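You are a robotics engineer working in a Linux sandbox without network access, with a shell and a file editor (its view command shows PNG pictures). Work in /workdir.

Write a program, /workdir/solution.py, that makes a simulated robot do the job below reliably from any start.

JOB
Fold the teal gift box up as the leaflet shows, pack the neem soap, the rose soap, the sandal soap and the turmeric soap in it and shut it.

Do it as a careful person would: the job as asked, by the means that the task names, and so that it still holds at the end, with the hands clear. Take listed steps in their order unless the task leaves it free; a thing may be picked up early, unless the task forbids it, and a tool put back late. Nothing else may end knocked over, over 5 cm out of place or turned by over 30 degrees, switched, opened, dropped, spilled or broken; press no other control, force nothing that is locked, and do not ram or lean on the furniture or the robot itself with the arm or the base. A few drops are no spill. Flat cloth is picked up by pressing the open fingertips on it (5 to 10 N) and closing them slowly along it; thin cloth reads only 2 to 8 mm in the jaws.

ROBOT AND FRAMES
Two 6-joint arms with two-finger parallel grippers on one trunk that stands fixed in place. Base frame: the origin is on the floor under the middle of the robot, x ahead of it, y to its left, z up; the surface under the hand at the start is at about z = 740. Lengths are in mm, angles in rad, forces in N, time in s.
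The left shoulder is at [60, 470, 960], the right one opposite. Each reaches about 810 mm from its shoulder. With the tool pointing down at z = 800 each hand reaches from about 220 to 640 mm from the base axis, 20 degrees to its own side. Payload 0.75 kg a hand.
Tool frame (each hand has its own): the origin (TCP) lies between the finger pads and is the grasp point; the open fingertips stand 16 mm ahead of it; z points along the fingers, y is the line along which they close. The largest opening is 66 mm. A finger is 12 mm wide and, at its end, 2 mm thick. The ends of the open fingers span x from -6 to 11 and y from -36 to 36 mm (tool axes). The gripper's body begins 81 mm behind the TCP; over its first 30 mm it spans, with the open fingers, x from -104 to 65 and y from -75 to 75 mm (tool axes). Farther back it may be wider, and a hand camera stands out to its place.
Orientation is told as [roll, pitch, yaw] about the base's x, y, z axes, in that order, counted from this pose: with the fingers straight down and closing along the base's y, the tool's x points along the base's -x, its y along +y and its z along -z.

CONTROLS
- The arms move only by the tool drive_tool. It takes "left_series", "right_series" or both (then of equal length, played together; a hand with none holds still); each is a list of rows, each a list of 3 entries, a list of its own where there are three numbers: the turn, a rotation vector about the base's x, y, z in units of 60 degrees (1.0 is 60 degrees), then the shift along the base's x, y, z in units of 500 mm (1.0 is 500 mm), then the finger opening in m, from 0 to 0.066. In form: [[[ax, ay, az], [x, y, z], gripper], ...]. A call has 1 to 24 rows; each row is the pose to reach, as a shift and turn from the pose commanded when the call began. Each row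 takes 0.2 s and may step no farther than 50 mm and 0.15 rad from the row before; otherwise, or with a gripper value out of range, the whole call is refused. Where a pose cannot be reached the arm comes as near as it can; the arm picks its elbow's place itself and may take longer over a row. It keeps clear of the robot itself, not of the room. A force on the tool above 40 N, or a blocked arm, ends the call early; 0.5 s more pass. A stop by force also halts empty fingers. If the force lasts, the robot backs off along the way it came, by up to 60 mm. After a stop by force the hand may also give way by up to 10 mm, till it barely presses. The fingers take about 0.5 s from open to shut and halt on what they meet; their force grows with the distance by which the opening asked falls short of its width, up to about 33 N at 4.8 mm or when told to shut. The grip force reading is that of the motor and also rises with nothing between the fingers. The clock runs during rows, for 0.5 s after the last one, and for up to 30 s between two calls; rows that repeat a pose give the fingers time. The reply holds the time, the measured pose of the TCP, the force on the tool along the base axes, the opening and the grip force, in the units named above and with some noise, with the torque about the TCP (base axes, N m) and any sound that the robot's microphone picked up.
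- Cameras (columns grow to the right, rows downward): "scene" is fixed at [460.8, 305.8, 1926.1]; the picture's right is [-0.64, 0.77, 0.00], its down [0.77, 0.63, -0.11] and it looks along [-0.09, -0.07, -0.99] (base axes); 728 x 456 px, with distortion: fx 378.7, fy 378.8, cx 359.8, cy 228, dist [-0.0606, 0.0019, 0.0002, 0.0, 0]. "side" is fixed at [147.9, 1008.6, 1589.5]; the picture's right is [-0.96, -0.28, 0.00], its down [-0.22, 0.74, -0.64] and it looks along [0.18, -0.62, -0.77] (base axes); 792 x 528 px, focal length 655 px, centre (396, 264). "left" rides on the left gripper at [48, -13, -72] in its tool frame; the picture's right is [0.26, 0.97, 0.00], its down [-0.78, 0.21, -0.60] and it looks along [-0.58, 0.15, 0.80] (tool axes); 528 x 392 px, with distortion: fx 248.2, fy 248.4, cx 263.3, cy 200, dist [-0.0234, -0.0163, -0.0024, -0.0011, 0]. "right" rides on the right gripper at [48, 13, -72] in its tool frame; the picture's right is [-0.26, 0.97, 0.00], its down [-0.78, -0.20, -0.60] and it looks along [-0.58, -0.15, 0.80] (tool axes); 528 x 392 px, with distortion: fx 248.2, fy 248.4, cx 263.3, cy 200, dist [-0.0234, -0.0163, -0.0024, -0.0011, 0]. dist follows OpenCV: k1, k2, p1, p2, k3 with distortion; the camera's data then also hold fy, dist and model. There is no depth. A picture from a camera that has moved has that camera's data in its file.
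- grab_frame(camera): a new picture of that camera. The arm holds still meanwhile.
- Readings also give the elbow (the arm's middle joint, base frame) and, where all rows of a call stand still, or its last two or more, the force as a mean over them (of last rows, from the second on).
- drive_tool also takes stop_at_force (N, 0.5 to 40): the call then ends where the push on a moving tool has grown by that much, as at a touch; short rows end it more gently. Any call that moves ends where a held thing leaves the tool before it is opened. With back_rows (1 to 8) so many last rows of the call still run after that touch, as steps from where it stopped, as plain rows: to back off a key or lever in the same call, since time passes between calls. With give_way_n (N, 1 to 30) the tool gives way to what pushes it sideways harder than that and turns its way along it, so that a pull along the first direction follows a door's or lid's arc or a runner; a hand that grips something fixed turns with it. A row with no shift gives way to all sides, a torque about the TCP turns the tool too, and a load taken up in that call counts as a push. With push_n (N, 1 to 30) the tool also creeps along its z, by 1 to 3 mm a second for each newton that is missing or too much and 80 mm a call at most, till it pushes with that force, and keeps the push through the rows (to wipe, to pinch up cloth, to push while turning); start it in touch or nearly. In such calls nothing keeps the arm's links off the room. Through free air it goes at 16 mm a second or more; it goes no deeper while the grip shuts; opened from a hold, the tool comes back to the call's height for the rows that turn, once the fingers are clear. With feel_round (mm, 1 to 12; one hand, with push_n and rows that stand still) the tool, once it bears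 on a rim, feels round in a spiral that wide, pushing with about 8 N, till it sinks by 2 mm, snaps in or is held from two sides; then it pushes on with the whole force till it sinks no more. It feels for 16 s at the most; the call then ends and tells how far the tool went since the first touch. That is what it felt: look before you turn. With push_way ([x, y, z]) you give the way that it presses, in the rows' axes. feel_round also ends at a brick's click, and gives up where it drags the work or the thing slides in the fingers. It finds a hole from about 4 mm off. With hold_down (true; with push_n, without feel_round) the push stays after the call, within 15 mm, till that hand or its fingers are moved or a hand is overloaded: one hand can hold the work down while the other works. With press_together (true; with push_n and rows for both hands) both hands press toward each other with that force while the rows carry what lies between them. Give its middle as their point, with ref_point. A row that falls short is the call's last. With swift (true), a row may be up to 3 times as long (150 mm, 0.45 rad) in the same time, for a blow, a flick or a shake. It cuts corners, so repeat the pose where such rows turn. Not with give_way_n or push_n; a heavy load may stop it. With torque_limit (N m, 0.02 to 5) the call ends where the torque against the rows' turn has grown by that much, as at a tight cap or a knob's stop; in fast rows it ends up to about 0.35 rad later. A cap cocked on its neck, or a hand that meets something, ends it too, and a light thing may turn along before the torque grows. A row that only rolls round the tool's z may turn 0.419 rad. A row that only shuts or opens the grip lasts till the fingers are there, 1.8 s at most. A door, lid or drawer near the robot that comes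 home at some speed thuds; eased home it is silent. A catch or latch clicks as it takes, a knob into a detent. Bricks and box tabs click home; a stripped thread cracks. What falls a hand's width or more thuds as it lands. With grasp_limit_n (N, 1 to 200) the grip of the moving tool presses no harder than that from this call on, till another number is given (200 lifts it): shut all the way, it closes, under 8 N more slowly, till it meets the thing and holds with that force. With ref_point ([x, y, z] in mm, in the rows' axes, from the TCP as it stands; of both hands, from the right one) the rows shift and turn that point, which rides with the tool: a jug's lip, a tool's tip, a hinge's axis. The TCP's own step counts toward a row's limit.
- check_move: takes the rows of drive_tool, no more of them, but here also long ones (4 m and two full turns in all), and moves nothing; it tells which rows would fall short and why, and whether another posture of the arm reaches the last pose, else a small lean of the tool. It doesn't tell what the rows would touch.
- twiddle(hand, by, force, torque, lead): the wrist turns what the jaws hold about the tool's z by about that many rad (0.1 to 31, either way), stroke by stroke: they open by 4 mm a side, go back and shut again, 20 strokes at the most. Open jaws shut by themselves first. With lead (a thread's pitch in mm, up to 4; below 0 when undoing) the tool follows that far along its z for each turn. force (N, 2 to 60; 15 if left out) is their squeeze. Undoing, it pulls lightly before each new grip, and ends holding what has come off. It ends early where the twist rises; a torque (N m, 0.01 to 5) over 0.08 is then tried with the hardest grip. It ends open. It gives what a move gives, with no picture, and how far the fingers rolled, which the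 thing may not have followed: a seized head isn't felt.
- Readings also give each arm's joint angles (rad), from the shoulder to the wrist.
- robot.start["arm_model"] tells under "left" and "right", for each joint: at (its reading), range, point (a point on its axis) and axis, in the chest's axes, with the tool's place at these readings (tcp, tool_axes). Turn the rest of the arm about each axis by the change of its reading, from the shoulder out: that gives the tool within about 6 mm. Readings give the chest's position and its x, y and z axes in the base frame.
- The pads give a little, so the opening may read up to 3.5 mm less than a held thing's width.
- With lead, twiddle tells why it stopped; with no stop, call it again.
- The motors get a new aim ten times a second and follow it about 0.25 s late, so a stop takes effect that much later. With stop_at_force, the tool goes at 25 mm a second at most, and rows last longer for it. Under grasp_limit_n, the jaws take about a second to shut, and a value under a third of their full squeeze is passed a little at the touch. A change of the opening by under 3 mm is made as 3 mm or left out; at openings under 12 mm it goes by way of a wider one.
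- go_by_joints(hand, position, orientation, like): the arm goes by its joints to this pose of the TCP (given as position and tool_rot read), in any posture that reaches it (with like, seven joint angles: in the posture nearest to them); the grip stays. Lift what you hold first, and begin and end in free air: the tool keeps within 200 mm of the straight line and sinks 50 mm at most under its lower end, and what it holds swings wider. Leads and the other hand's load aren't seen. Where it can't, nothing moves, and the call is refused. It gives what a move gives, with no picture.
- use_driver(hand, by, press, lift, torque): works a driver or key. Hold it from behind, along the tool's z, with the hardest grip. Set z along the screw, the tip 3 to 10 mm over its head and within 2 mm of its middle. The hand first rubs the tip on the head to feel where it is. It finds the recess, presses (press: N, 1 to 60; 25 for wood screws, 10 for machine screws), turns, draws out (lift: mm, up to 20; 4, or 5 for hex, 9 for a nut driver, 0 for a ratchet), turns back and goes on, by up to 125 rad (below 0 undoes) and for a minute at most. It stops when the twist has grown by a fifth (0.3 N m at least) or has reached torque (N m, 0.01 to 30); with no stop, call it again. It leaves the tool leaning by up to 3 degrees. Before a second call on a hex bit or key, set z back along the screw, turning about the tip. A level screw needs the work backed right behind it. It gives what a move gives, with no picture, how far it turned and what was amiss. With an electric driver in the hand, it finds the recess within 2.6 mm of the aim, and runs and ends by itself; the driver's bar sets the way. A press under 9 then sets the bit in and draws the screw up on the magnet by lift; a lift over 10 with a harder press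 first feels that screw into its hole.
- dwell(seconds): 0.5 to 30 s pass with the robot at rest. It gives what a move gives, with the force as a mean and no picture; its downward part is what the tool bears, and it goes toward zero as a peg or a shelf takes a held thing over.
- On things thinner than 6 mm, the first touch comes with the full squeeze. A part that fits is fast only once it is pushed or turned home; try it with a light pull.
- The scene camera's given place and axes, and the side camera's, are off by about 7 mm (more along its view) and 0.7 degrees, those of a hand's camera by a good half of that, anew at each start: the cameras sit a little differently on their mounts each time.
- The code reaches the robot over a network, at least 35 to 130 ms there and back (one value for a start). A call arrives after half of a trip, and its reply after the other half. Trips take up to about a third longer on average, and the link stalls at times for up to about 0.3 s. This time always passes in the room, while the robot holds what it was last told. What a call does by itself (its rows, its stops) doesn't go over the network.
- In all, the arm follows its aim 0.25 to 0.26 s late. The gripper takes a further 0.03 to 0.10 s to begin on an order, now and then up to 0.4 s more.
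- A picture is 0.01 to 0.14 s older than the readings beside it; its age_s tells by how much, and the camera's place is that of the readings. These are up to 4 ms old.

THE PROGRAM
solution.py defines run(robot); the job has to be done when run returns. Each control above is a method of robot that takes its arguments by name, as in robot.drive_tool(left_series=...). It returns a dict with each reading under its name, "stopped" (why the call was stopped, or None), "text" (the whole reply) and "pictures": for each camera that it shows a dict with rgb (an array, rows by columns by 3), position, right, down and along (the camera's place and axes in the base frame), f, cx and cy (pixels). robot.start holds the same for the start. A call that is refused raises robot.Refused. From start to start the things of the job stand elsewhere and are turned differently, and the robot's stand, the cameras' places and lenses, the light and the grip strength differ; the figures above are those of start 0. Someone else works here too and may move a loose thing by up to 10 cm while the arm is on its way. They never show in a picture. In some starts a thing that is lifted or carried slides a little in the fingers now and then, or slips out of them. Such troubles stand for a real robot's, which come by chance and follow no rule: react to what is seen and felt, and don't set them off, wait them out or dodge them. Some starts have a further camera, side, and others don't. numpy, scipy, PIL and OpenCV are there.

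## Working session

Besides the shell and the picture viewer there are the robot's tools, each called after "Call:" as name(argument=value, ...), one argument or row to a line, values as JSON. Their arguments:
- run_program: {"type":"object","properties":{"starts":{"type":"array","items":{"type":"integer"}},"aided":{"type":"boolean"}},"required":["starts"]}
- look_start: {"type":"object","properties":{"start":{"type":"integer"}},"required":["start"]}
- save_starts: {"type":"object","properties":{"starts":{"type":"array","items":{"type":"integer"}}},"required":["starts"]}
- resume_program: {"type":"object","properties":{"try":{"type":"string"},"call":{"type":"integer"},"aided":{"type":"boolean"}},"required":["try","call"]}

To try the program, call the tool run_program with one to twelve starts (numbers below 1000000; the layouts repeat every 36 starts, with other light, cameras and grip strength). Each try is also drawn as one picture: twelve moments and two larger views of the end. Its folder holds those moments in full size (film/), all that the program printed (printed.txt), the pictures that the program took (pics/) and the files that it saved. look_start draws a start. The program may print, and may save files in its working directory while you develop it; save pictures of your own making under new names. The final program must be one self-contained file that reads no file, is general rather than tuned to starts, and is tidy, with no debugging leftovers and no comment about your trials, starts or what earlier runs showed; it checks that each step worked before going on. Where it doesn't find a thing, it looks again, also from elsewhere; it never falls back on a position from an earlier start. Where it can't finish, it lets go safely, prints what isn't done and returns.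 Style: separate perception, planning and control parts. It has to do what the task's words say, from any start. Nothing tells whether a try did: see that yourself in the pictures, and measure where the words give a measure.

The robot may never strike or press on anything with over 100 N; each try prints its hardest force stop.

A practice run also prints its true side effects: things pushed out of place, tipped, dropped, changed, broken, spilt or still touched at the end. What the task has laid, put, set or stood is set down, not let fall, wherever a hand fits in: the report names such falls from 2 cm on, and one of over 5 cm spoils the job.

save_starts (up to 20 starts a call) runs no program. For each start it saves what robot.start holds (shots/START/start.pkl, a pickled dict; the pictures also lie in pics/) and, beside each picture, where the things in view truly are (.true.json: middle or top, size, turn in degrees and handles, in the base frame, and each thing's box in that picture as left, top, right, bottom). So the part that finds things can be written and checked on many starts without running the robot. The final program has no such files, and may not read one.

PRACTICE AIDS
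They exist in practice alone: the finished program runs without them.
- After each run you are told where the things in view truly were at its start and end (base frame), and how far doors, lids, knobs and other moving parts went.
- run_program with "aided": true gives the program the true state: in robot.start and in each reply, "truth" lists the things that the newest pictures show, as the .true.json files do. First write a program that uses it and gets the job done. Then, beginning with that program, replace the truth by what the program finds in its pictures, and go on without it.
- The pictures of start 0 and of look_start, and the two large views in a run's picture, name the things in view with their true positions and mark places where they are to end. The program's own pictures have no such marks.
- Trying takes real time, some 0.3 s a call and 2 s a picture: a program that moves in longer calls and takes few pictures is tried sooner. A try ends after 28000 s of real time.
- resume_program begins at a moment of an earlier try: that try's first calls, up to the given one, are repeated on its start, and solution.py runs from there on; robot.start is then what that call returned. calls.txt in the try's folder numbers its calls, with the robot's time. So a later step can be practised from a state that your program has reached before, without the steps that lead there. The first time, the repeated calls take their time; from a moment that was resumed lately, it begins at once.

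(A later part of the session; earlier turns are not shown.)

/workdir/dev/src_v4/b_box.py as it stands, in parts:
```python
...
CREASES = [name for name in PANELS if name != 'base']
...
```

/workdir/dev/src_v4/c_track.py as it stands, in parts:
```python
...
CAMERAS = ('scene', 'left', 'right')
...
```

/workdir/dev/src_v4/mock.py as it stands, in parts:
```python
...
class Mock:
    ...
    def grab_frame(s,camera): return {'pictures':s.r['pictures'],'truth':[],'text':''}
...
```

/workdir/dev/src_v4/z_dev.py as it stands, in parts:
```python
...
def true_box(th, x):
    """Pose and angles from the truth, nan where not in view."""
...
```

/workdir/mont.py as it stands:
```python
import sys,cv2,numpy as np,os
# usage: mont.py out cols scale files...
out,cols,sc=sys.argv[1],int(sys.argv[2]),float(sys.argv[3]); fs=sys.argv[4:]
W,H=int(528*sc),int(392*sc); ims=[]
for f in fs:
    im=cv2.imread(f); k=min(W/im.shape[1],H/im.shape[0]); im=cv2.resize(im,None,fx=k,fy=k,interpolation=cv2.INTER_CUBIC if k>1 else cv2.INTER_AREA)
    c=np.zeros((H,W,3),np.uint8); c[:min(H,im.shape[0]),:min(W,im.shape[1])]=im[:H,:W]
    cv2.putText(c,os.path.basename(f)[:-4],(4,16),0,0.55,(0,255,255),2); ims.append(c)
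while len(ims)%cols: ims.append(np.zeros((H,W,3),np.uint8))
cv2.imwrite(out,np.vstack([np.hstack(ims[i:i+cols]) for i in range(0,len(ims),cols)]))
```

```bash
cd /workdir && cat src/x_peek.py; echo ------; cat src/x_stuck.py; echo ------; cat src/x_roll.py; echo -----; cat src/mk.sh; echo -----; cat dev/replay.py; echo -----; cat dev/mkkept.py
```

```text
def run(robot):
    th = {}
    for c in CAMERAS: th.update({t['name']: t for t in robot.grab_frame(camera=c).get('truth') or []})
    print(true_box(th, np.r_[0, 0, 10, np.zeros(54)]))
------
def tips(job, arm, lever):
    m = arm.measured(); back = turn(UP, -job.box.pose[2]); out = []
    for s in (-1, 1):
        p = m.p + m.R @ (TIP + vec(0, s * lever.flip * (m.gap / 2 + TIP_THICKNESS), 0)); l = back @ (p - place(job.box.pose, 0 * X))
        out += [(l - lever.hinge) @ lever.outward, l[2]]
    z = back @ m.R[:, 2]; out.append(np.degrees(np.arctan2(-z @ lever.outward, -z[2])))
    return out
def state(job, arm, lever, tag, cams=('scene',)):
    th = {}
    for p in job.eyes.shoot(*cams): th.update(p.truth)
    hx, hz, tx, tz, tilt = tips(job, arm, lever); b = th.get('teal gift box', {}); r = job.link.readings
    log(job.link.robot.n, tag, f'heel {hx:.1f},{hz:.1f} toe {tz:.1f} tilt {tilt:.0f} w{arm.width():.1f} g{arm.grip_force():.0f} F', np.int32(turn(UP, -job.box.pose[2]) @ r[arm.side + '_force']),
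        'box', b.get('centre'), b.get('tilt'), 'side', th.get(NAMES[arm.side + ' side'], {}).get('now'), (r['stopped'] or '')[:60])
def start(robot, *cases):
    job = resumed(robot, *cases)
    side = 'left' if job.box.angles['left side'] < 50 else 'right'
    for k, a in job.arms.items(): a.flaws = job.eyes.flaws(k); a.relax(slack=bool(robot.start.get('stopped')))
    job.watching = {OTHER[side]: job.box.middle()}
    lever = job.planner.choose(lever_options(side + ' side', side), job.box.pose, 0).choice
    log(side, lever.hinge, lever.flip, job.box.pose)
    return job, job.arms[side], lever
def run(robot):
    job, arm, lever = start(robot, ('116_start1048', 117), ('116_start1043', 209)); arm.has_pressed = True
    if arm.side == 'left': arm.state = arm.state._replace(gap=arm.width()); job.free_hands()
    else: log('finished', job.attempt(job.link.wait, 4))
    state(job, arm, lever, 'freed', CAMERAS)
    job.look(job.as_before(arm.side + ' side'))
    steps(job, 1, 2)
    print(open('log.txt').read())
------
def run(robot):
    D.peeking = {'roll_front', 'lock_front'}
    job = begin(robot, '089_start10', 389)
    steps(job, 3, 4)
-----
#!/bin/sh
# sh mk.sh            -> development build (x_run.py);  sh mk.sh final -> the finished program
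cd /workdir/src; B="a_geometry.py b_box.py c_sight.py c_things.py c_track.py d_plan.py e_control.py f_job.py"
if [ "$1" = final ]; then cat $B g_run.py > ../solution.py; else cat $B z_dev.py ${1:-x_run.py} > ../solution.py; fi
-----
# replays the perception of a final-build try up to the ears, from its pictures
exec(open('/workdir/dev/recs.py').read())
class Fake: pass
def replay(run,verbose=True):
    F=files(run); calls=[l.split() for l in open(f'/workdir/runs/{run}/calls.txt') if l.split()[0].isdigit()]
    cam=lambda n:os.path.basename(F[n]).split('_')[1][:-4]
    st=pickle.load(open('/workdir/shots/%s/start.pkl'%run.split('start')[1],'rb')); r=Fake(); r.start=st; eyes=Eyes(r)
    ns=sorted(F); groups=[]; i=0
    while i<len(ns):
        if cam(ns[i])=='scene' and i+2<len(ns) and ns[i+2]==ns[i]+2 and cam(ns[i+1])=='left': groups.append(('look',ns[i:i+3])); i+=3
        else: groups.append((cam(ns[i]),[ns[i]])); i+=1
    P=lambda ns:[load_pic(run,n,cam(n),eyes.mounts) for n in ns]
    extra=[]; cal=0; last=0; side='left side'; least=85; out=[]
    for kind,g in groups:
        if kind in('left','right'): extra+=g; continue
        if kind=='scene': continue
        pics=P(extra+g); dwell=any(c[3]=='dwell' for c in calls if last<int(c[0])<g[0]); last=g[0]; before=eyes.unknowns(); guess=[]
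        if cal==0 or extra:
            ok=eyes.calibrate(pics[-3:],search=cal==0) and eyes.calibrate(pics); cal+=1
        else:
            guess=[{n:eyes.box.angles[n] for n in[side]+[e for e in CREASES if PANELS[e].parent==side]}] if dwell else [{}]
            ok=eyes.locate(pics,guess)
            if dwell and eyes.box.angles[side]>=least: side='right side'; least=85
            elif dwell and eyes.box.angles[side]>0.85*least: least-=4
        extra=[]; out.append((g,before,guess,eyes.unknowns()))
        if verbose: print(g[0],ok,'stroke' if dwell else '',eyes.box.pose,{''.join(w[0] for w in n.split()):round(a) for n,a in eyes.box.angles.items() if abs(a)>3})
    return eyes,out
if __name__=='__main__':
    eyes,out=replay(sys.argv[1]); pickle.dump((eyes.mounts,out),open('/tmp/replay.pkl','wb'))
-----
# mkkept.py RUN REPLAY.pkl LOOKCALL call... : kept.pkl for a final-build try (state of the look that begins at LOOKCALL)
exec(open('/workdir/dev/recs.py').read())
run=sys.argv[1]; mounts,out=pickle.load(open(sys.argv[2],'rb')); g,before,guess,x=[o for o in out if o[0][0]==int(sys.argv[3])][0]
F=files(run); cam=lambda n:os.path.basename(F[n]).split('_')[1][:-4]
ns=[n for n in sorted(F) if 6<n<=out[1][0][-1]]; pics=[load_pic(run,n,cam(n),mounts) for n in ns]
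room=Room(views_of(pics,out[1][3])); home=find_tray(views_of(pics,out[1][3]))[0]
tray=find_tray(views_of([load_pic(run,n,cam(n),mounts) for n in g],x))[0]; print(home,tray)
errors=x[ANGLES.stop:]; angles={n:x[ANGLE[n]] for n in CREASES}
state=pickle.dumps(({}, x[POSE].copy(), angles, errors, mounts, tray, home, {}, [0,0,0], {n for n in CREASES if n.endswith(('side','ear'))}))
pickle.dump(({int(n):state for n in sys.argv[4:]}, room.__dict__), open(f'/workdir/runs/{run}/kept.pkl','wb'))
```

```bash
cd /workdir/src && cat > x_peek2.py <<'EOF'
def run(robot):
    s = robot.start
    print('STOP', s.get('stopped'))
    for k in ('left', 'right'): print(k, s[k + '_position'], np.round(s[k + '_tool_rot'], 2).tolist(), 'F', s[k + '_force'], 'w', s[k + '_width'], s[k + '_grip_force'])
    print([l for l in s['text'].split('\n') if not l.startswith(('left_', 'right_', 'chest', 'time'))])
    th = {}
    for c in CAMERAS: th.update({t['name']: t for t in robot.grab_frame(camera=c).get('truth') or []})
    print(true_box(th, np.r_[0, 0, 95, np.zeros(54)]), list(CREASES)); print(th.get('teal gift box'))
EOF
sh mk.sh x_peek2.py
```

```text
(no output)
```

Call:
resume_program(
  try="124_start1058",
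  call=393,
  aided=true,
)

```text
start 1058: the program ran to its end; ended at 817 s after 3 calls; force stops 1, the hardest at 40 N; side effects: soap dish was pushed out of place; gift box is still touched; gift box front is still touched; gift box inner is still touched; picture: runs/126_start1058/film.png
truly, at the start (base frame, mm): teal gift box middle [406.0, 202.0, 741.0], turned -90.0 degrees; neem soap middle [447.0, -41.0, 754.0], turned -78.0 degrees; teal gift box inside top [407.0, 202.0, 743.0], turned -90.0 degrees; rose soap middle [364.0, -55.0, 754.0], turned -83.0 degrees; sandal soap middle [464.0, -143.0, 754.0], turned -85.0 degrees; turmeric soap middle [381.0, -157.0, 754.0], turned -79.0 degrees; guest soap tray middle [414.0, -99.0, 747.0], turned -171.0 degrees; teal gift box front wall middle [315.0, 202.0, 741.0], turned to -0.0 degrees (shut 90.0, open 0.0); teal gift box wall top middle [288.0, 203.0, 741.0], turned to -0.0 degrees (shut 90.0, open 0.0); teal gift box inner wall middle [261.0, 203.0, 741.0], turned to -0.0 degrees (shut 90.0, open 0.0); teal gift box right front ear middle [313.0, 77.0, 741.0], turned to -0.0 degrees (shut 90.0, open 0.0); teal gift box right side middle [405.0, 76.0, 741.0], turned to 0.0 degrees (shut 90.0, open 0.0); teal gift box left front ear middle [314.0, 328.0, 741.0], turned to -0.0 degrees (shut 90.0, open 0.0); teal gift box back wall middle [497.0, 201.0, 741.0], turned to -0.0 degrees (shut 90.0, open 0.0); teal gift box left side middle [406.0, 328.0, 741.0], turned to 0.0 degrees (shut 90.0, open 0.0); teal gift box right back ear middle [495.0, 76.0, 741.0], turned to 0.0 degrees (shut 90.0, open 0.0)
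truly, at the end (base frame, mm): teal gift box middle [343.0, -37.0, 741.0], turned 6.0 degrees; neem soap middle [645.0, -199.0, 754.0], turned -78.0 degrees; teal gift box inside top [343.0, -35.0, 743.0], turned 6.0 degrees; rose soap middle [563.0, -212.0, 754.0], turned -83.0 degrees; sandal soap middle [662.0, -301.0, 754.0], turned -85.0 degrees; turmeric soap middle [579.0, -315.0, 754.0], turned -79.0 degrees; teal gift box inner wall middle [348.0, -84.0, 773.0], turned to 73.6 degrees (shut 90.0, open 0.0); teal gift box front wall middle [350.0, -103.0, 766.0], turned to 88.9 degrees (shut 90.0, open 0.0); teal gift box wall top middle [350.0, -100.0, 791.0], turned to 71.8 degrees (shut 90.0, open 0.0); teal gift box back wall middle [334.0, 54.0, 742.0], turned to 0.0 degrees (shut 90.0, open 0.0); teal gift box right front ear middle [422.0, -93.0, 766.0], turned to 89.5 degrees (shut 90.0, open 0.0); teal gift box right back ear middle [411.0, 37.0, 766.0], turned to 83.8 degrees (shut 90.0, open 0.0); teal gift box left front ear middle [277.0, -107.0, 767.0], turned to 89.7 degrees (shut 90.0, open 0.0); teal gift box left back ear middle [262.0, 21.0, 766.0], turned to 84.8 degrees (shut 90.0, open 0.0); teal gift box right side middle [445.0, -26.0, 766.0], turned to 89.2 degrees (shut 90.0, open 0.0); teal gift box lid middle [326.0, 139.0, 742.0], turned to -0.0 degrees (shut 90.0, open 0.0)
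truly, parts that move: teal gift box front wall turns from 90 (shut) to 0 (open) degrees: -0 at the start, -0.7 to 88.9 on the way, 88.9 at the end; teal gift box wall top turns from 90 (shut) to 0 (open) degrees: -0 at the start, -0.1 to 106.3 on the way, 71.8 at the end; teal gift box inner wall turns from 90 (shut) to 0 (open) degrees: -0 at the start, -3.2 to 73.6 on the way, 73.6 at the end; teal gift box right front ear turns from 90 (shut) to 0 (open) degrees: -0 at the start, -27.2 to 148.5 on the way, 89.5 at the end; teal gift box right side turns from 90 (shut) to 0 (open) degrees: 0 at the start, 0 to 146.3 on the way, 89.2 at the end; teal gift box left front ear turns from 90 (shut) to 0 (open) degrees: -0 at the start, -17.7 to 151.2 on the way, 89.7 at the end; teal gift box back wall turns from 90 (shut) to 0 (open) degrees: -0 at the start, -2.7 to 0.5 on the way, 0 at the end; teal gift box left side turns from 90 (shut) to 0 (open) degrees: 0 at the start, 0 to 142.4 on the way, 84.7 at the end
STOP stopped in row 4 (right hand): the held thing left the tool; the commanded pose is now the measured one
left [349.8, 31.6, 756.8] [-0.8, 0.04, 0.19] F [-2.1, 1.9, 0.7] w 0.0 18.8
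right [347.8, -79.7, 761.2] [-0.14, -0.04, 0.14] F [0.3, 1.4, 0.7] w 35.4 15.9
["right joints allow a turn about the tool's z of: [2.094, -3.84]", 'stops so far: 1, the hardest at 40 N', 'stopped in row 4 (right hand): the held thing left the tool; the commanded pose is now the measured one']
[343. -37.  96.  89.  72.  74.   0.  -0.  nan  nan  90.  85.  nan  89.  90.  84.  nan] ['front wall', 'wall top', 'inner wall', 'back wall', 'lid', 'flap', 'left side', 'left front ear', 'left back ear', 'left wing', 'right side', 'right front ear', 'right back ear', 'right wing']
{'name': 'teal gift box', 'centre': [343.0, -37.0, 741.0], 'size': [203.0, 133.0, 3.0], 'yaw': 6.0, 'tilt': 0, 'foot_top_z': [740.0, 743.0]}
```

Call:
resume_program(
  try="124_start1058",
  call=396,
  aided=true,
)

```text
start 1058: the program ran to its end; ended at 820 s after 3 calls; force stops 0; side effects: soap dish was pushed out of place; gift box is still touched; gift box front is still touched; gift box inner is still touched; picture: runs/127_start1058/film.png
truly, at the start (base frame, mm): teal gift box middle [406.0, 202.0, 741.0], turned -90.0 degrees; neem soap middle [447.0, -41.0, 754.0], turned -78.0 degrees; teal gift box inside top [407.0, 202.0, 743.0], turned -90.0 degrees; rose soap middle [364.0, -55.0, 754.0], turned -83.0 degrees; sandal soap middle [464.0, -143.0, 754.0], turned -85.0 degrees; turmeric soap middle [381.0, -157.0, 754.0], turned -79.0 degrees; guest soap tray middle [414.0, -99.0, 747.0], turned -171.0 degrees; teal gift box front wall middle [315.0, 202.0, 741.0], turned to -0.0 degrees (shut 90.0, open 0.0); teal gift box wall top middle [288.0, 203.0, 741.0], turned to -0.0 degrees (shut 90.0, open 0.0); teal gift box inner wall middle [261.0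, 203.0, 741.0], turned to -0.0 degrees (shut 90.0, open 0.0); teal gift box right front ear middle [313.0, 77.0, 741.0], turned to -0.0 degrees (shut 90.0, open 0.0); teal gift box right side middle [405.0, 76.0, 741.0], turned to 0.0 degrees (shut 90.0, open 0.0); teal gift box left front ear middle [314.0, 328.0, 741.0], turned to -0.0 degrees (shut 90.0, open 0.0); teal gift box back wall middle [497.0, 201.0, 741.0], turned to -0.0 degrees (shut 90.0, open 0.0); teal gift box left side middle [406.0, 328.0, 741.0], turned to 0.0 degrees (shut 90.0, open 0.0); teal gift box right back ear middle [495.0, 76.0, 741.0], turned to 0.0 degrees (shut 90.0, open 0.0)
truly, at the end (base frame, mm): teal gift box middle [343.0, -37.0, 741.0], turned 6.0 degrees; neem soap middle [645.0, -199.0, 754.0], turned -78.0 degrees; teal gift box inside top [343.0, -36.0, 743.0], turned 6.0 degrees; rose soap middle [563.0, -212.0, 754.0], turned -83.0 degrees; sandal soap middle [662.0, -301.0, 754.0], turned -85.0 degrees; turmeric soap middle [579.0, -315.0, 754.0], turned -79.0 degrees; teal gift box front wall middle [350.0, -103.0, 766.0], turned to 90.5 degrees (shut 90.0, open 0.0); teal gift box inner wall middle [349.0, -89.0, 774.0], turned to 126.5 degrees (shut 90.0, open 0.0); teal gift box back wall middle [334.0, 53.0, 741.0], turned to 0.0 degrees (shut 90.0, open 0.0); teal gift box wall top middle [350.0, -101.0, 793.0], turned to 26.4 degrees (shut 90.0, open 0.0); teal gift box right back ear middle [412.0, 36.0, 766.0], turned to 83.8 degrees (shut 90.0, open 0.0); teal gift box left front ear middle [276.0, -107.0, 767.0], turned to 90.0 degrees (shut 90.0, open 0.0); teal gift box left back ear middle [261.0, 21.0, 767.0], turned to 84.8 degrees (shut 90.0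, open 0.0); teal gift box right side middle [445.0, -27.0, 766.0], turned to 88.8 degrees (shut 90.0, open 0.0); teal gift box lid middle [326.0, 138.0, 741.0], turned to -0.0 degrees (shut 90.0, open 0.0); teal gift box left side middle [241.0, -47.0, 766.0], turned to 87.0 degrees (shut 90.0, open 0.0)
truly, parts that move: teal gift box front wall turns from 90 (shut) to 0 (open) degrees: -0 at the start, -0 to 90.5 on the way, 90.5 at the end; teal gift box wall top turns from 90 (shut) to 0 (open) degrees: -0 at the start, -0 to 72 on the way, 26.4 at the end; teal gift box inner wall turns from 90 (shut) to 0 (open) degrees: -0 at the start, -0 to 126.5 on the way, 126.5 at the end; teal gift box right front ear turns from 90 (shut) to 0 (open) degrees: -0 at the start, -0 to 90 on the way, 90 at the end; teal gift box right side turns from 90 (shut) to 0 (open) degrees: 0 at the start, 0 to 89.2 on the way, 88.8 at the end; teal gift box left front ear turns from 90 (shut) to 0 (open) degrees: -0 at the start, -0 to 90 on the way, 90 at the end; teal gift box back wall turns from 90 (shut) to 0 (open) degrees: -0 at the start, -0 to -0 on the way, 0 at the end; teal gift box left side turns from 90 (shut) to 0 (open) degrees: 0 at the start, 0 to 87 on the way, 87 at the end
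STOP None
left [350.1, 31.1, 756.6] [-0.8, 0.04, 0.19] F [-0.3, 2.6, 19.4] w 0.0 18.7
right [348.4, -83.5, 760.4] [-0.14, -0.04, 0.14] F [9.9, 18.7, -3.7] w 25.7 32.4
["right joints allow a turn about the tool's z of: [2.094, -3.84]", 'stops so far: 1, the hardest at 40 N']
[343. -37.  96.  90.  26. 126.   0.  -0.  nan  87.  90.  85.  nan  89.  90.  84.  nan] ['front wall', 'wall top', 'inner wall', 'back wall', 'lid', 'flap', 'left side', 'left front ear', 'left back ear', 'left wing', 'right side', 'right front ear', 'right back ear', 'right wing']
{'name': 'teal gift box', 'centre': [343.0, -37.0, 741.0], 'size': [203.0, 133.0, 3.0], 'yaw': 6.0, 'tilt': 0, 'foot_top_z': [740.0, 743.0]}
```

Call:
resume_program(
  try="124_start1058",
  call=401,
  aided=true,
)

```text
start 1058: the program ran to its end; ended at 827 s after 3 calls; force stops 0; side effects: soap dish was pushed out of place; gift box is still touched; gift box inner is still touched; picture: runs/128_start1058/film.png
truly, at the start (base frame, mm): teal gift box middle [406.0, 202.0, 741.0], turned -90.0 degrees; neem soap middle [447.0, -41.0, 754.0], turned -78.0 degrees; teal gift box inside top [407.0, 202.0, 743.0], turned -90.0 degrees; rose soap middle [364.0, -55.0, 754.0], turned -83.0 degrees; sandal soap middle [464.0, -143.0, 754.0], turned -85.0 degrees; turmeric soap middle [381.0, -157.0, 754.0], turned -79.0 degrees; guest soap tray middle [414.0, -99.0, 747.0], turned -171.0 degrees; teal gift box front wall middle [315.0, 202.0, 741.0], turned to -0.0 degrees (shut 90.0, open 0.0); teal gift box wall top middle [288.0, 203.0, 741.0], turned to -0.0 degrees (shut 90.0, open 0.0); teal gift box inner wall middle [261.0, 203.0, 741.0], turned to -0.0 degrees (shut 90.0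, open 0.0); teal gift box right front ear middle [313.0, 77.0, 741.0], turned to -0.0 degrees (shut 90.0, open 0.0); teal gift box right side middle [405.0, 76.0, 741.0], turned to 0.0 degrees (shut 90.0, open 0.0); teal gift box left front ear middle [314.0, 328.0, 741.0], turned to -0.0 degrees (shut 90.0, open 0.0); teal gift box back wall middle [497.0, 201.0, 741.0], turned to -0.0 degrees (shut 90.0, open 0.0); teal gift box left side middle [406.0, 328.0, 741.0], turned to 0.0 degrees (shut 90.0, open 0.0); teal gift box right back ear middle [495.0, 76.0, 741.0], turned to 0.0 degrees (shut 90.0, open 0.0)
truly, at the end (base frame, mm): teal gift box middle [334.0, -41.0, 769.0], turned 2.0 degrees; neem soap middle [645.0, -199.0, 754.0], turned -78.0 degrees; teal gift box inside top [334.0, -39.0, 770.0], turned 2.0 degrees; rose soap middle [563.0, -212.0, 754.0], turned -83.0 degrees; sandal soap middle [662.0, -301.0, 754.0], turned -85.0 degrees; turmeric soap middle [579.0, -315.0, 754.0], turned -79.0 degrees; teal gift box front wall middle [336.0, -92.0, 819.0], turned to 88.8 degrees (shut 90.0, open 0.0); teal gift box inner wall middle [336.0, -77.0, 820.0], turned to 113.5 degrees (shut 90.0, open 0.0); teal gift box back wall middle [331.0, 44.0, 741.0], turned to 24.5 degrees (shut 90.0, open 0.0); teal gift box wall top middle [336.0, -79.0, 842.0], turned to 45.7 degrees (shut 90.0, open 0.0); teal gift box left front ear middle [263.0, -91.0, 818.0], turned to 89.4 degrees (shut 90.0, open 0.0); teal gift box right back ear middle [407.0, 32.0, 764.0], turned to 83.8 degrees (shut 90.0, open 0.0); teal gift box left back ear middle [257.0, 26.0, 764.0], turned to 84.8 degrees (shut 90.0, open 0.0); teal gift box lid middle [329.0, 129.0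, 742.0], turned to 0.0 degrees (shut 90.0, open 0.0); teal gift box right side middle [436.0, -28.0, 791.0], turned to 88.3 degrees (shut 90.0, open 0.0); teal gift box left side middle [232.0, -35.0, 791.0], turned to 88.2 degrees (shut 90.0, open 0.0)
truly, parts that move: teal gift box front wall turns from 90 (shut) to 0 (open) degrees: -0 at the start, -0 to 90.5 on the way, 88.8 at the end; teal gift box wall top turns from 90 (shut) to 0 (open) degrees: -0 at the start, -0 to 72 on the way, 45.7 at the end; teal gift box inner wall turns from 90 (shut) to 0 (open) degrees: -0 at the start, -0 to 127.3 on the way, 113.5 at the end; teal gift box right front ear turns from 90 (shut) to 0 (open) degrees: -0 at the start, -0 to 90 on the way, 89.4 at the end; teal gift box right side turns from 90 (shut) to 0 (open) degrees: 0 at the start, 0 to 89.2 on the way, 88.3 at the end; teal gift box left front ear turns from 90 (shut) to 0 (open) degrees: -0 at the start, -0 to 90 on the way, 89.4 at the end; teal gift box back wall turns from 90 (shut) to 0 (open) degrees: -0 at the start, -0 to 24.5 on the way, 24.5 at the end; teal gift box left side turns from 90 (shut) to 0 (open) degrees: 0 at the start, 0 to 88.2 on the way, 88.2 at the end
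STOP None
left [344.8, 23.9, 763.0] [-0.81, 0.03, 0.17] F [-5.8, -0.4, 25.5] w 0.0 18.5
right [332.2, -89.1, 805.8] [-0.16, 0.0, 0.13] F [5.4, 9.1, -21.7] w 40.9 5.1
["right joints allow a turn about the tool's z of: [2.094, -3.84]", 'stops so far: 1, the hardest at 40 N']
[334. -41.  92.  89.  46. 114.  24.   0.  nan  88.  89.  85.  nan  88.  89.  84.  nan] ['front wall', 'wall top', 'inner wall', 'back wall', 'lid', 'flap', 'left side', 'left front ear', 'left back ear', 'left wing', 'right side', 'right front ear', 'right back ear', 'right wing']
{'name': 'teal gift box', 'centre': [334.0, -41.0, 769.0], 'size': [203.0, 133.0, 3.0], 'yaw': 2.0, 'tilt': 24, 'foot_top_z': [740.0, 798.0]}
```

```bash
cd /workdir && ls runs/126_start1058/pics runs/127_start1058/pics runs/128_start1058/pics | tr '\n' ' '; python3 mont.py /tmp/m.png 3 1 $(for r in 126 127 128; do ls runs/${r}_start1058/pics/*.png | grep -v '/000_'; done)
```

```text
runs/126_start1058/pics: 441_scene.json 441_scene.png 442_left.json 442_left.png 443_right.json 443_right.png  runs/127_start1058/pics: 445_scene.json 445_scene.png 446_left.json 446_left.png 447_right.json 447_right.png  runs/128_start1058/pics: 451_scene.json 451_scene.png 452_left.json 452_left.png 453_right.json 453_right.png 
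```

View /tmp/m.png

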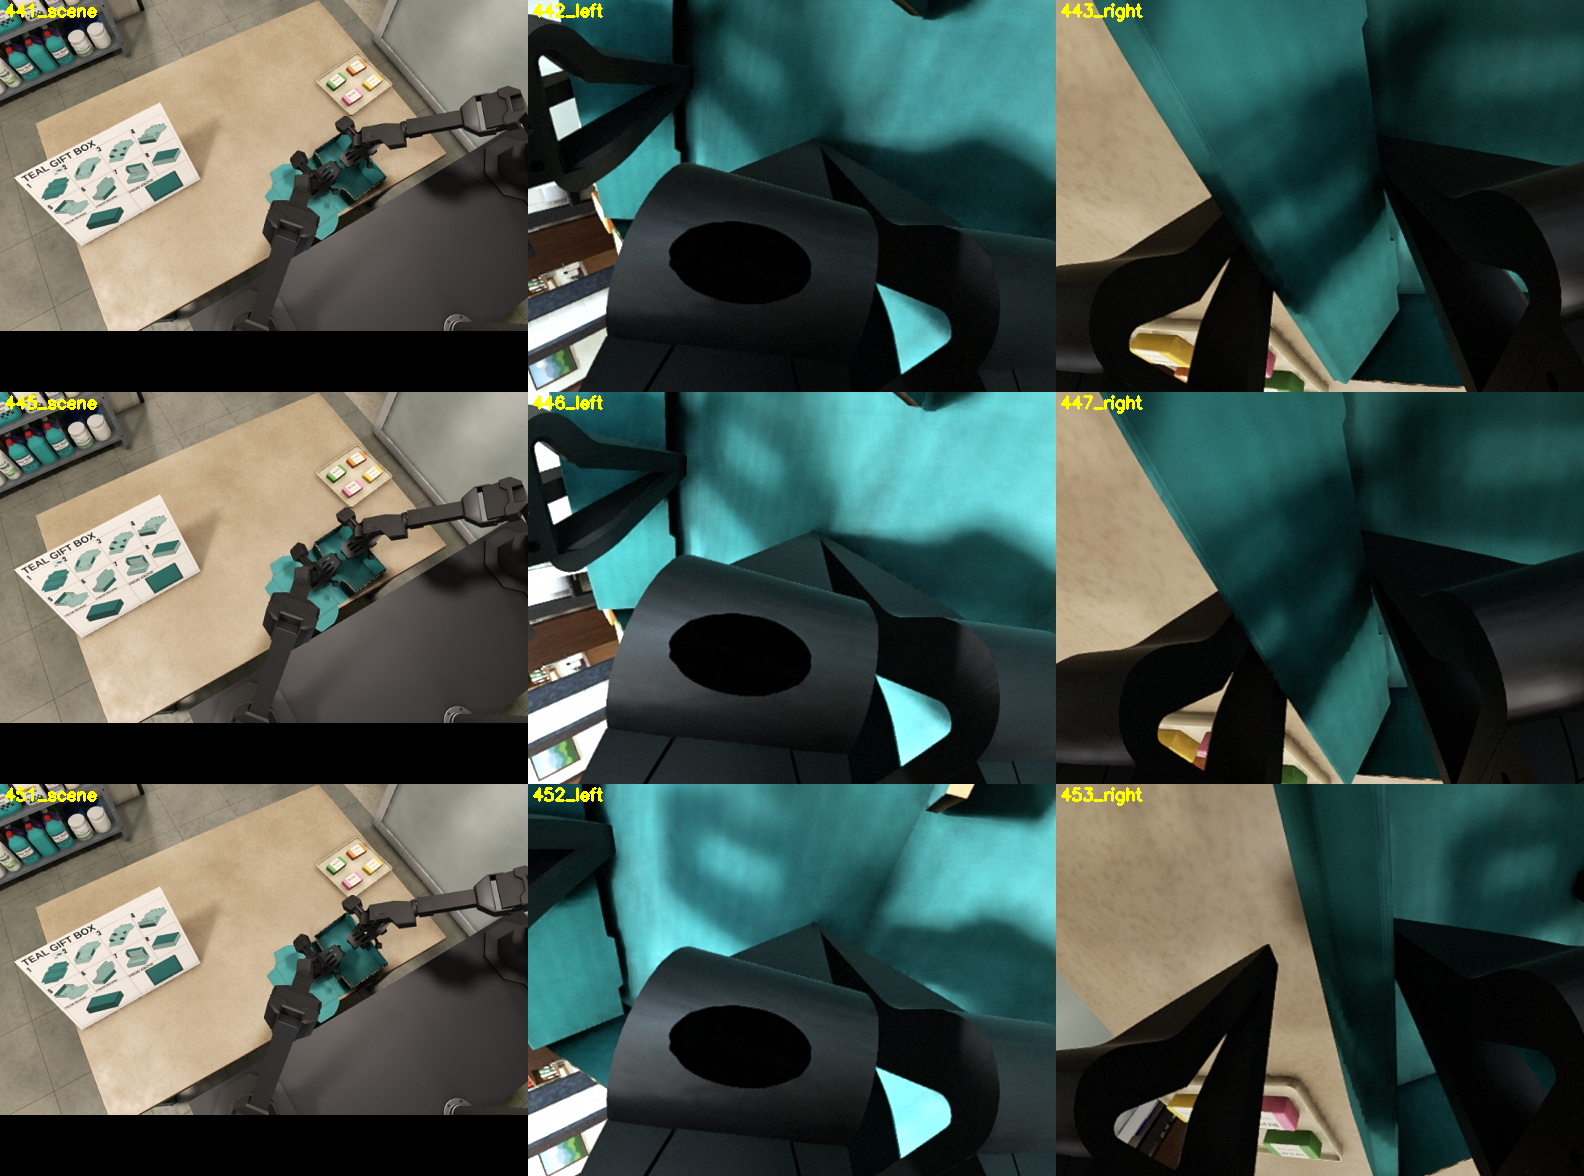

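Call:
resume_program(
  try="124_start1058",
  call=392,
  aided=true,
)

```text
start 1058: the program ran to its end; ended at 815 s after 3 calls; force stops 1, the hardest at 40 N; side effects: soap dish was pushed out of place; gift box is still touched; gift box front is still touched; gift box inner is still touched; picture: runs/129_start1058/film.png
truly, at the start (base frame, mm): teal gift box middle [406.0, 202.0, 741.0], turned -90.0 degrees; neem soap middle [447.0, -41.0, 754.0], turned -78.0 degrees; teal gift box inside top [407.0, 202.0, 743.0], turned -90.0 degrees; rose soap middle [364.0, -55.0, 754.0], turned -83.0 degrees; sandal soap middle [464.0, -143.0, 754.0], turned -85.0 degrees; turmeric soap middle [381.0, -157.0, 754.0], turned -79.0 degrees; guest soap tray middle [414.0, -99.0, 747.0], turned -171.0 degrees; teal gift box front wall middle [315.0, 202.0, 741.0], turned to -0.0 degrees (shut 90.0, open 0.0); teal gift box wall top middle [288.0, 203.0, 741.0], turned to -0.0 degrees (shut 90.0, open 0.0); teal gift box inner wall middle [261.0, 203.0, 741.0], turned to -0.0 degrees (shut 90.0, open 0.0); teal gift box right front ear middle [313.0, 77.0, 741.0], turned to -0.0 degrees (shut 90.0, open 0.0); teal gift box right side middle [405.0, 76.0, 741.0], turned to 0.0 degrees (shut 90.0, open 0.0); teal gift box left front ear middle [314.0, 328.0, 741.0], turned to -0.0 degrees (shut 90.0, open 0.0); teal gift box back wall middle [497.0, 201.0, 741.0], turned to -0.0 degrees (shut 90.0, open 0.0); teal gift box left side middle [406.0, 328.0, 741.0], turned to 0.0 degrees (shut 90.0, open 0.0); teal gift box right back ear middle [495.0, 76.0, 741.0], turned to 0.0 degrees (shut 90.0, open 0.0)
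truly, at the end (base frame, mm): teal gift box middle [343.0, -36.0, 741.0], turned 6.0 degrees; neem soap middle [645.0, -199.0, 754.0], turned -78.0 degrees; teal gift box inside top [343.0, -35.0, 743.0], turned 6.0 degrees; rose soap middle [563.0, -212.0, 754.0], turned -83.0 degrees; sandal soap middle [662.0, -301.0, 754.0], turned -85.0 degrees; turmeric soap middle [579.0, -315.0, 754.0], turned -79.0 degrees; teal gift box inner wall middle [348.0, -82.0, 780.0], turned to 64.7 degrees (shut 90.0, open 0.0); teal gift box wall top middle [350.0, -105.0, 791.0], turned to 64.1 degrees (shut 90.0, open 0.0); teal gift box front wall middle [350.0, -105.0, 766.0], turned to 83.7 degrees (shut 90.0, open 0.0); teal gift box back wall middle [334.0, 54.0, 741.0], turned to 0.0 degrees (shut 90.0, open 0.0); teal gift box right front ear middle [422.0, -93.0, 766.0], turned to 89.1 degrees (shut 90.0, open 0.0); teal gift box right back ear middle [412.0, 37.0, 766.0], turned to 83.8 degrees (shut 90.0, open 0.0); teal gift box left back ear middle [262.0, 21.0, 766.0], turned to 84.8 degrees (shut 90.0, open 0.0); teal gift box left front ear middle [277.0, -107.0, 766.0], turned to 89.0 degrees (shut 90.0, open 0.0); teal gift box right side middle [445.0, -26.0, 766.0], turned to 88.2 degrees (shut 90.0, open 0.0); teal gift box lid middle [326.0, 139.0, 742.0], turned to -0.0 degrees (shut 90.0, open 0.0)
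truly, parts that move: teal gift box front wall turns from 90 (shut) to 0 (open) degrees: -0 at the start, -0.7 to 87.1 on the way, 83.7 at the end; teal gift box wall top turns from 90 (shut) to 0 (open) degrees: -0 at the start, -0.1 to 106.3 on the way, 64.1 at the end; teal gift box inner wall turns from 90 (shut) to 0 (open) degrees: -0 at the start, -3.2 to 64.7 on the way, 64.7 at the end; teal gift box right front ear turns from 90 (shut) to 0 (open) degrees: -0 at the start, -27.2 to 148.5 on the way, 89.1 at the end; teal gift box right side turns from 90 (shut) to 0 (open) degrees: 0 at the start, 0 to 146.3 on the way, 88.2 at the end; teal gift box left front ear turns from 90 (shut) to 0 (open) degrees: -0 at the start, -17.7 to 151.2 on the way, 89 at the end; teal gift box back wall turns from 90 (shut) to 0 (open) degrees: -0 at the start, -2.7 to 0.5 on the way, 0 at the end; teal gift box left side turns from 90 (shut) to 0 (open) degrees: 0 at the start, 0 to 142.4 on the way, 84.7 at the end
STOP None
left [350.2, 31.8, 756.8] [-0.8, 0.04, 0.19] F [-1.2, 1.9, 19.3] w 0.0 18.5
right [348.9, -76.8, 780.7] [-0.14, -0.05, 0.15] F [4.4, 13.1, 15.2] w 46.2 27.8
["right joints allow a turn about the tool's z of: [2.094, -3.84]", 'stops so far: 1, the hardest at 40 N']
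[343. -36.  96.  84.  64.  65.   0.  -0.  nan  nan  89.  85.  nan  88.  89.  84.  nan] ['front wall', 'wall top', 'inner wall', 'back wall', 'lid', 'flap', 'left side', 'left front ear', 'left back ear', 'left wing', 'right side', 'right front ear', 'right back ear', 'right wing']
{'name': 'teal gift box', 'centre': [343.0, -36.0, 741.0], 'size': [203.0, 133.0, 3.0], 'yaw': 6.0, 'tilt': 0, 'foot_top_z': [740.0, 743.0]}
```

```bash
cd /workdir; grep -l "roll_front" runs/*/log.txt | tail -60 | tr '\n' ' '; echo; for f in $(grep -l " L[0-9]* r err" runs/*/log.txt | tail -8); do if grep -q roll_front $f; then echo == $f; grep -A16 roll_front $f | cut -c1-200 | head -20; fi; done
```

```text
runs/089_start16/log.txt runs/089_start19/log.txt runs/089_start22/log.txt runs/089_start30/log.txt runs/089_start33/log.txt runs/089_start7/log.txt runs/090_start10/log.txt runs/093_start1/log.txt runs/093_start11/log.txt runs/093_start12/log.txt runs/093_start13/log.txt runs/093_start15/log.txt runs/093_start17/log.txt runs/093_start2/log.txt runs/093_start4/log.txt runs/093_start6/log.txt runs/093_start8/log.txt runs/096_start14/log.txt runs/096_start18/log.txt runs/096_start20/log.txt runs/096_start21/log.txt runs/096_start23/log.txt runs/096_start24/log.txt runs/096_start25/log.txt runs/096_start26/log.txt runs/096_start27/log.txt runs/096_start3/log.txt runs/096_start5/log.txt runs/096_start9/log.txt runs/103_start28/log.txt runs/103_start29/log.txt runs/103_start31/log.txt runs/103_start32/log.txt runs/103_start34/log.txt runs/103_start35/log.txt runs/103_start43/log.txt runs/103_start46/log.txt runs/103_start47/log.txt runs/103_start54/log.txt runs/103_start55/log.txt runs/103_start61/log.txt runs/105_start120/log.txt runs/105_start121/log.txt runs/105_start124/log.txt runs/105_start125/log.txt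 runs/105_start126/log.txt runs/105_start128/log.txt runs/106_start122/log.txt runs/106_start123/log.txt runs/106_start127/log.txt runs/106_start129/log.txt runs/106_start130/log.txt runs/106_start131/log.txt runs/106_start132/log.txt runs/106_start133/log.txt runs/106_start134/log.txt runs/106_start135/log.txt runs/106_start138/log.txt runs/106_start141/log.txt runs/108_start134/log.txt 
== runs/089_start19/log.txt
  roll_front
   touch left -2.3 err [0.8, -1.4, 0.5]
  raise_wall
   pinch 2.0 20.3
390 t804 look [342 -37  96] e [-0.8  2.5  0.2] 206/3  fw=11(9) lbe=77(86) 0.9s
  raise_wall
   pinch 2.0 20.0
402 t828 look [343 -36  97] e [0.2 3.3 0.5] 194/4  fw=19(19) lbe=77(86) 1.2s
      409 L1740 r err [-4. -0. -6.] w 66.0/66 g 0.1 F [  5. -12. -10.] | [-2. -1.  0.] fw=89 wt=59 lfe=91 lbe=86 rs=77 rfe=102 rbe=80
      415 L1741 r err [ 1. -1.  5.] w 28.2/29 g 2.6 F [-17.  13.   1.] | [-1. -1.  0.] wt=80 iw=76 lfe=90 rs=88 rfe=90
      418 L1742 r err [ 3. -2.  5.] w 31.5/33 g 0.7 F [-14.  11.   6.] | [-1. -1.  0.] wt=85 iw=71 lfe=91 rfe=91
      421 L1744 r err [-2. -3.  1.] w 9.5/0 g 32.8 F [ 14. -17.  -3.] | [ 2. -2.  1.] fw=90 wt=69 iw=111
429 t870 look [344 -33  98] e [-0.8  2.  -0.2] 332/1  fw=86(89) wt=54(71) iw=105(103) rs=88(89) rfe=83(90) 3.1s
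  lock_front
   pinch 8.5 18.1
      437 L1768 r err [-0.  0. -1.] w 8.5/0 g 18.7 F [ 9. -9. 13.] | [-3. -0.  0.] wt=76 iw=104 ls=89 lfe=90
      440 L1769 r err [-1.  0. -1.] w 8.5/0 g 18.4 F [ 1. -2. 12.] | [-3. -0.  0.]
== runs/089_start22/log.txt
  roll_front
   touch left -0.4 err [0.8, -0.1, 0.5]
  raise_wall
   pinch 2.0 25.6
372 t748 look [342 -55  96] e [-0.   1.4  0.3] 170/1  fw=19(21) rfe=79(85) 1.1s
      379 L1740 r err [-5. -1. -5.] w 66.0/66 g 0.1 F [  5. -11.  -9.] | [-1. -1. -0.] fw=87 wt=60 lfe=92 lbe=86 rs=83 rfe=93 rbe=85
      383 L1741 r err [ 6. -1.  5.] w 44.4/29 g 18.2 F [ 8. -3.  5.] | [-1. -1. -0.] wt=79 iw=61 lfe=89 rs=92 rfe=90
      388 L1742 r err [-0. -2.  6.] w 32.5/33 g 3.3 F [-10.   6.   9.] | [-4.  0.  0.] fw=90 wt=93 rs=90
      391 L1744 r err [-3. -2.  1.] w 14.6/0 g 23.8 F [ 1. -6.  3.] | [-4. -2.  1.] wt=70 iw=110
  !! 392 ['r']  ['heard: click, click'] [-1 -2 -8]
399 t788 look [342 -59  97] e [0.  0.  0.2] 308/3  fw=86(90) wt=66(82) iw=100(97) lfe=84(90) rs=92(89) rfe=80(90) 2.6s
  lock_front
   pinch 8.4 24.9
      407 L1768 r err [-0.  0. -0.] w 8.4/0 g 25.2 F [  8. -11.   4.] | [-3.  0. -0.] wt=83 iw=98 ls=89
      410 L1769 r err [-0.  0. -0.] w 8.9/0 g 8.6 F [ 10. -11.   3.] | [-3.  0. -0.]
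421 t821 look [340 -63  97] e [-0.7  0.7  0. ] 319/4  fw=85(89) wt=78(92) iw=81(88) lfe=84(90) rfe=80(90) 2.5s
== folding the wings and the flap
== runs/089_start30/log.txt
  roll_front
   touch left -1.2 err [0.0, -1.0, 0.5]
  raise_wall
   pinch 2.1 19.0
366 t766 look [342 -45  95] e [0.7 0.4 0.5] 193/2  fw=21(20) lbe=78(86) 0.7s
      373 L1740 r err [-3. -0. -4.] w 65.9/66 g 0.0 F [  6. -10.  -9.] | [-1. -0. -1.] fw=90 wt=57 lfe=94 lbe=86 rs=84 rfe=95 rbe=85
      377 L1741 r err [ 8. -1. 10.] w 47.5/29 g 28.9 F [11. -4. 13.] | [-1. -0.  0.] fw=85 wt=84 iw=44 ls=92 lfe=90 rs=92 rfe=90
      382 L1742 r err [1. 0. 1.] w 32.3/33 g 7.9 F [-13.  11.   1.] | [-1.  1.  0.] fw=89 wt=96 iw=58
      385 L1744 r err [-3. -1.  1.] w 10.7/0 g 30.8 F [-1. -1.  1.] | [-0. -0.  0.] fw=90 wt=70 iw=110
  !! 386 ['r']  ['heard: click, click'] [-1 -2 -7]
393 t808 look [341 -45  95] e [-1.2  0.3  0.2] 372/2  fw=87(90) wt=57(80) iw=105(98) ls=92 lfe=84(90) rs=91(90) rfe=83(90) 3.1s
  lock_front
   pinch 8.8 8.4
      401 L1768 r err [-0.  0. -1.] w 8.4/0 g 30.3 F [ 1.  1. 17.] | [ 2. -1. -0.] wt=81 iw=99 rs=90
      404 L1769 r err [-0.  0. -1.] w 8.8/0 g 9.7 F [ 2. -1. 16.] | [ 2. -1. -0.]
415 t848 look [338 -46  95] e [-0.6  0.2  0.1] 404/2  fw=85(89) wt=83(91) iw=79(88) lfe=84(90) rfe=83(90) 2.4s
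== folding the wings and the flap
== runs/089_start33/log.txt
  roll_front
   touch left -1.7 err [-0.0, -2.1, 0.5]
  raise_wall
   pinch 1.9 22.3
366 t745 look [342 -51  95] e [-1.   1.8  0.2] 179/2  fw=23(22) 0.9s
      373 L1740 r err [-3. -0. -5.] w 65.9/66 g 0.1 F [  6. -10.  -9.] | [-2. -1. -0.] fw=89 wt=58 lfe=93 lbe=87 rs=85 rfe=93 rbe=86
      380 L1741 r err [2. 0. 1.] w 29.1/29 g 2.7 F [-6.  5. -6.] | [-1. -1.  0.] wt=97 iw=58 lfe=90 rs=90 rfe=90
      383 L1742 r err [ 4. -3.  7.] w 33.1/33 g 1.6 F [-8.  8.  6.] | [-1. -1.  0.] iw=56
      386 L1744 r err [ 1.  1. -1.] w 23.7/0 g 19.1 F [ 18. -14.  -4.] | [-1.  0. -0.] wt=84 iw=78
394 t786 look [340 -49  95] e [-2.3  1.2 -0.2] 271/34  fw=52(51) wt=49(61) iw=49(41) 3.4s
  carry [ 330. -110.   95.]
   pinch 1.9 22.5
407 t817 look [ 329 -107   94] e [-1.7  1.4  0.1] 285/14  wt=50(61) iw=49(41) 1.0s
  roll_front
   touch left -1.4 err [0.3, -2.7, 0.5]
      420 L1740 r err [-3. -1. -4.] w 65.9/66 g 0.0 F [-3.  0.  6.] | [-3. -3. -0.] fw=91 wt=58 iw=41 lfe=96 rs=85 rfe=96
      426 L1741 r err [ 1. -2.  3.] w 29.3/29 g 1.5 F [-0. -2.  3.] | [-3. -3.  0.] wt=90 iw=64 lfe=90 rs=89 rfe=90
      429 L1742 r err [ 1. -1.  2.] w 32.8/33 g 1.0 F [ 4. -3.  5.] | [-3. -3.  0.] fw=88 ls=89
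      432 L1744 r err [-0. -0.  0.] w 18.1/0 g 17.8 F [ 4. -6. -4.] | [-3. -3.  0.] fw=91 wt=69 iw=103 lfe=91 rfe=91
  !! 433 ['r']  ['heard: click, click'] [-1 -2 -8]
== runs/089_start7/log.txt
  roll_front
   touch left -1.0 err [0.4, -0.4, 0.5]
  raise_wall
   pinch 2.0 20.1
383 t770 look [342 -58  95] e [-0.3  1.   0.3] 205/6  fw=22(21) 0.9s
      390 L1740 r err [-3. -2. -5.] w 66.0/66 g 0.0 F [ 5. -9. -8.] | [-1. -0. -0.] fw=89 wt=58 lfe=90 lbe=86 rs=84 rfe=93 rbe=86
      396 L1741 r err [ 1. -0.  2.] w 27.3/29 g 2.3 F [-3.  2. -2.] | [-1. -0. -0.] wt=94 iw=64 rs=90 rfe=90
      399 L1742 r err [3. 2. 3.] w 33.9/33 g 0.6 F [-5.  5.  5.] | [-0. -0. -0.] iw=58
      402 L1744 r err [-2. -4.  3.] w 9.8/0 g 33.6 F [ 10. -11.  -0.] | [ 2. -2.  1.] fw=90 wt=69 iw=111 bw=2
410 t811 look [342 -54  96] e [-1.5  1.4  0. ] 343/4  fw=48(51) wt=64(58) iw=52(59) 3.4s
  carry [360. -80. 135.]
   pinch 1.8 32.9
423 t840 look [362 -78 134] e [-2.1  0.5  0.1] 350/3  wt=64(58) iw=53(58) 1.0s
  roll_front
   touch left -1.2 err [0.6, -2.2, 0.5]
      436 L1740 r err [-6. -1. -2.] w 66.0/66 g 0.7 F [ 3. 19.  4.] | [-3. -1. -0.] fw=87 wt=54 iw=54 bw=0 rs=85
      440 L1741 r err [-1. -0.  0.] w 29.5/29 g 0.6 F [1. 3. 7.] | [-3. -1. -0.] fw=88 wt=79 iw=79 rs=88
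      443 L1742 r err [-1.  2. -1.] w 32.3/33 g 0.0 F [ 1.  8. 13.] | [-3. -1. -0.] ls=88
      446 L1744 r err [-3. -0. -0.] w 11.0/0 g 32.7 F [-1. -1. 11.] | [-3. -1. -0.] fw=90 wt=69 iw=111
  !! 448 ['r']  ['heard: click, click'] [16  5  1]
== runs/090_start10/log.txt
  roll_front
   touch left -0.7 err [1.0, -1.2, 0.5]
  raise_wall
   pinch 2.0 24.9
407 t852 look [344 -58  95] e [-0.8  0.7  0.2] 182/6  fw=25(25) 1.1s
      414 L1766 r err [-4. -1. -5.] w 66.0/66 g 0.0 F [ 4. -9. -7.] | [-2. -1. -0.] fw=90 wt=60 lfe=95 lbe=86 rs=83 rfe=96 rbe=86
      421 L1767 r err [ 1. -2.  4.] w 27.5/29 g 3.6 F [-15.  11.   1.] TILT 2 | [-1. -1. -0.] wt=98 iw=57 bw=2 lfe=90 rs=90 rfe=90
      424 L1768 r err [ 3. -2.  9.] w 32.2/33 g 4.4 F [-11.   6.  11.] | [-1. -1. -0.] iw=53
      427 L1772 r err [ 2. -1. -0.] w 25.2/0 g 22.5 F [ 10. -12.   1.] | [ 0. -2. -0.] wt=92 iw=66 bw=0
      430 L1772 r err [6. 2. 1.] w 9.8/0 g 25.0 F [12. -7. -1.] | [-2.  0. -1.] wt=70 iw=110 rs=88
      433 L1773 r err [ 0. -0. -0.] w 9.5/0 g 24.5 F [ 10. -12.   3.] | [-2.  0. -1.]
      436 slid r err [0. 0. 0.] w 10.0/0 g 8.8 F [-2. -2.  6.] | [-2.  0. -1.] wt=73 iw=107
  !! 437 ['r']  ['heard: click, click'] [-1 -1 -8]
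444 t902 look [341 -58  94] e [-2.   1.6  0.3] 430/1  fw=84(90) wt=74(80) iw=89(98) ls=90(89) lfe=83(90) rs=89(89) rfe=82(90) 3.8s
  lock_front
   pinch 8.5 24.3
      452 slid r err [0. 0. 0.] w 9.0/0 g 6.7 F [ 7. -6. 11.] | [-2. -1.  0.] wt=81 iw=99 ls=89
```

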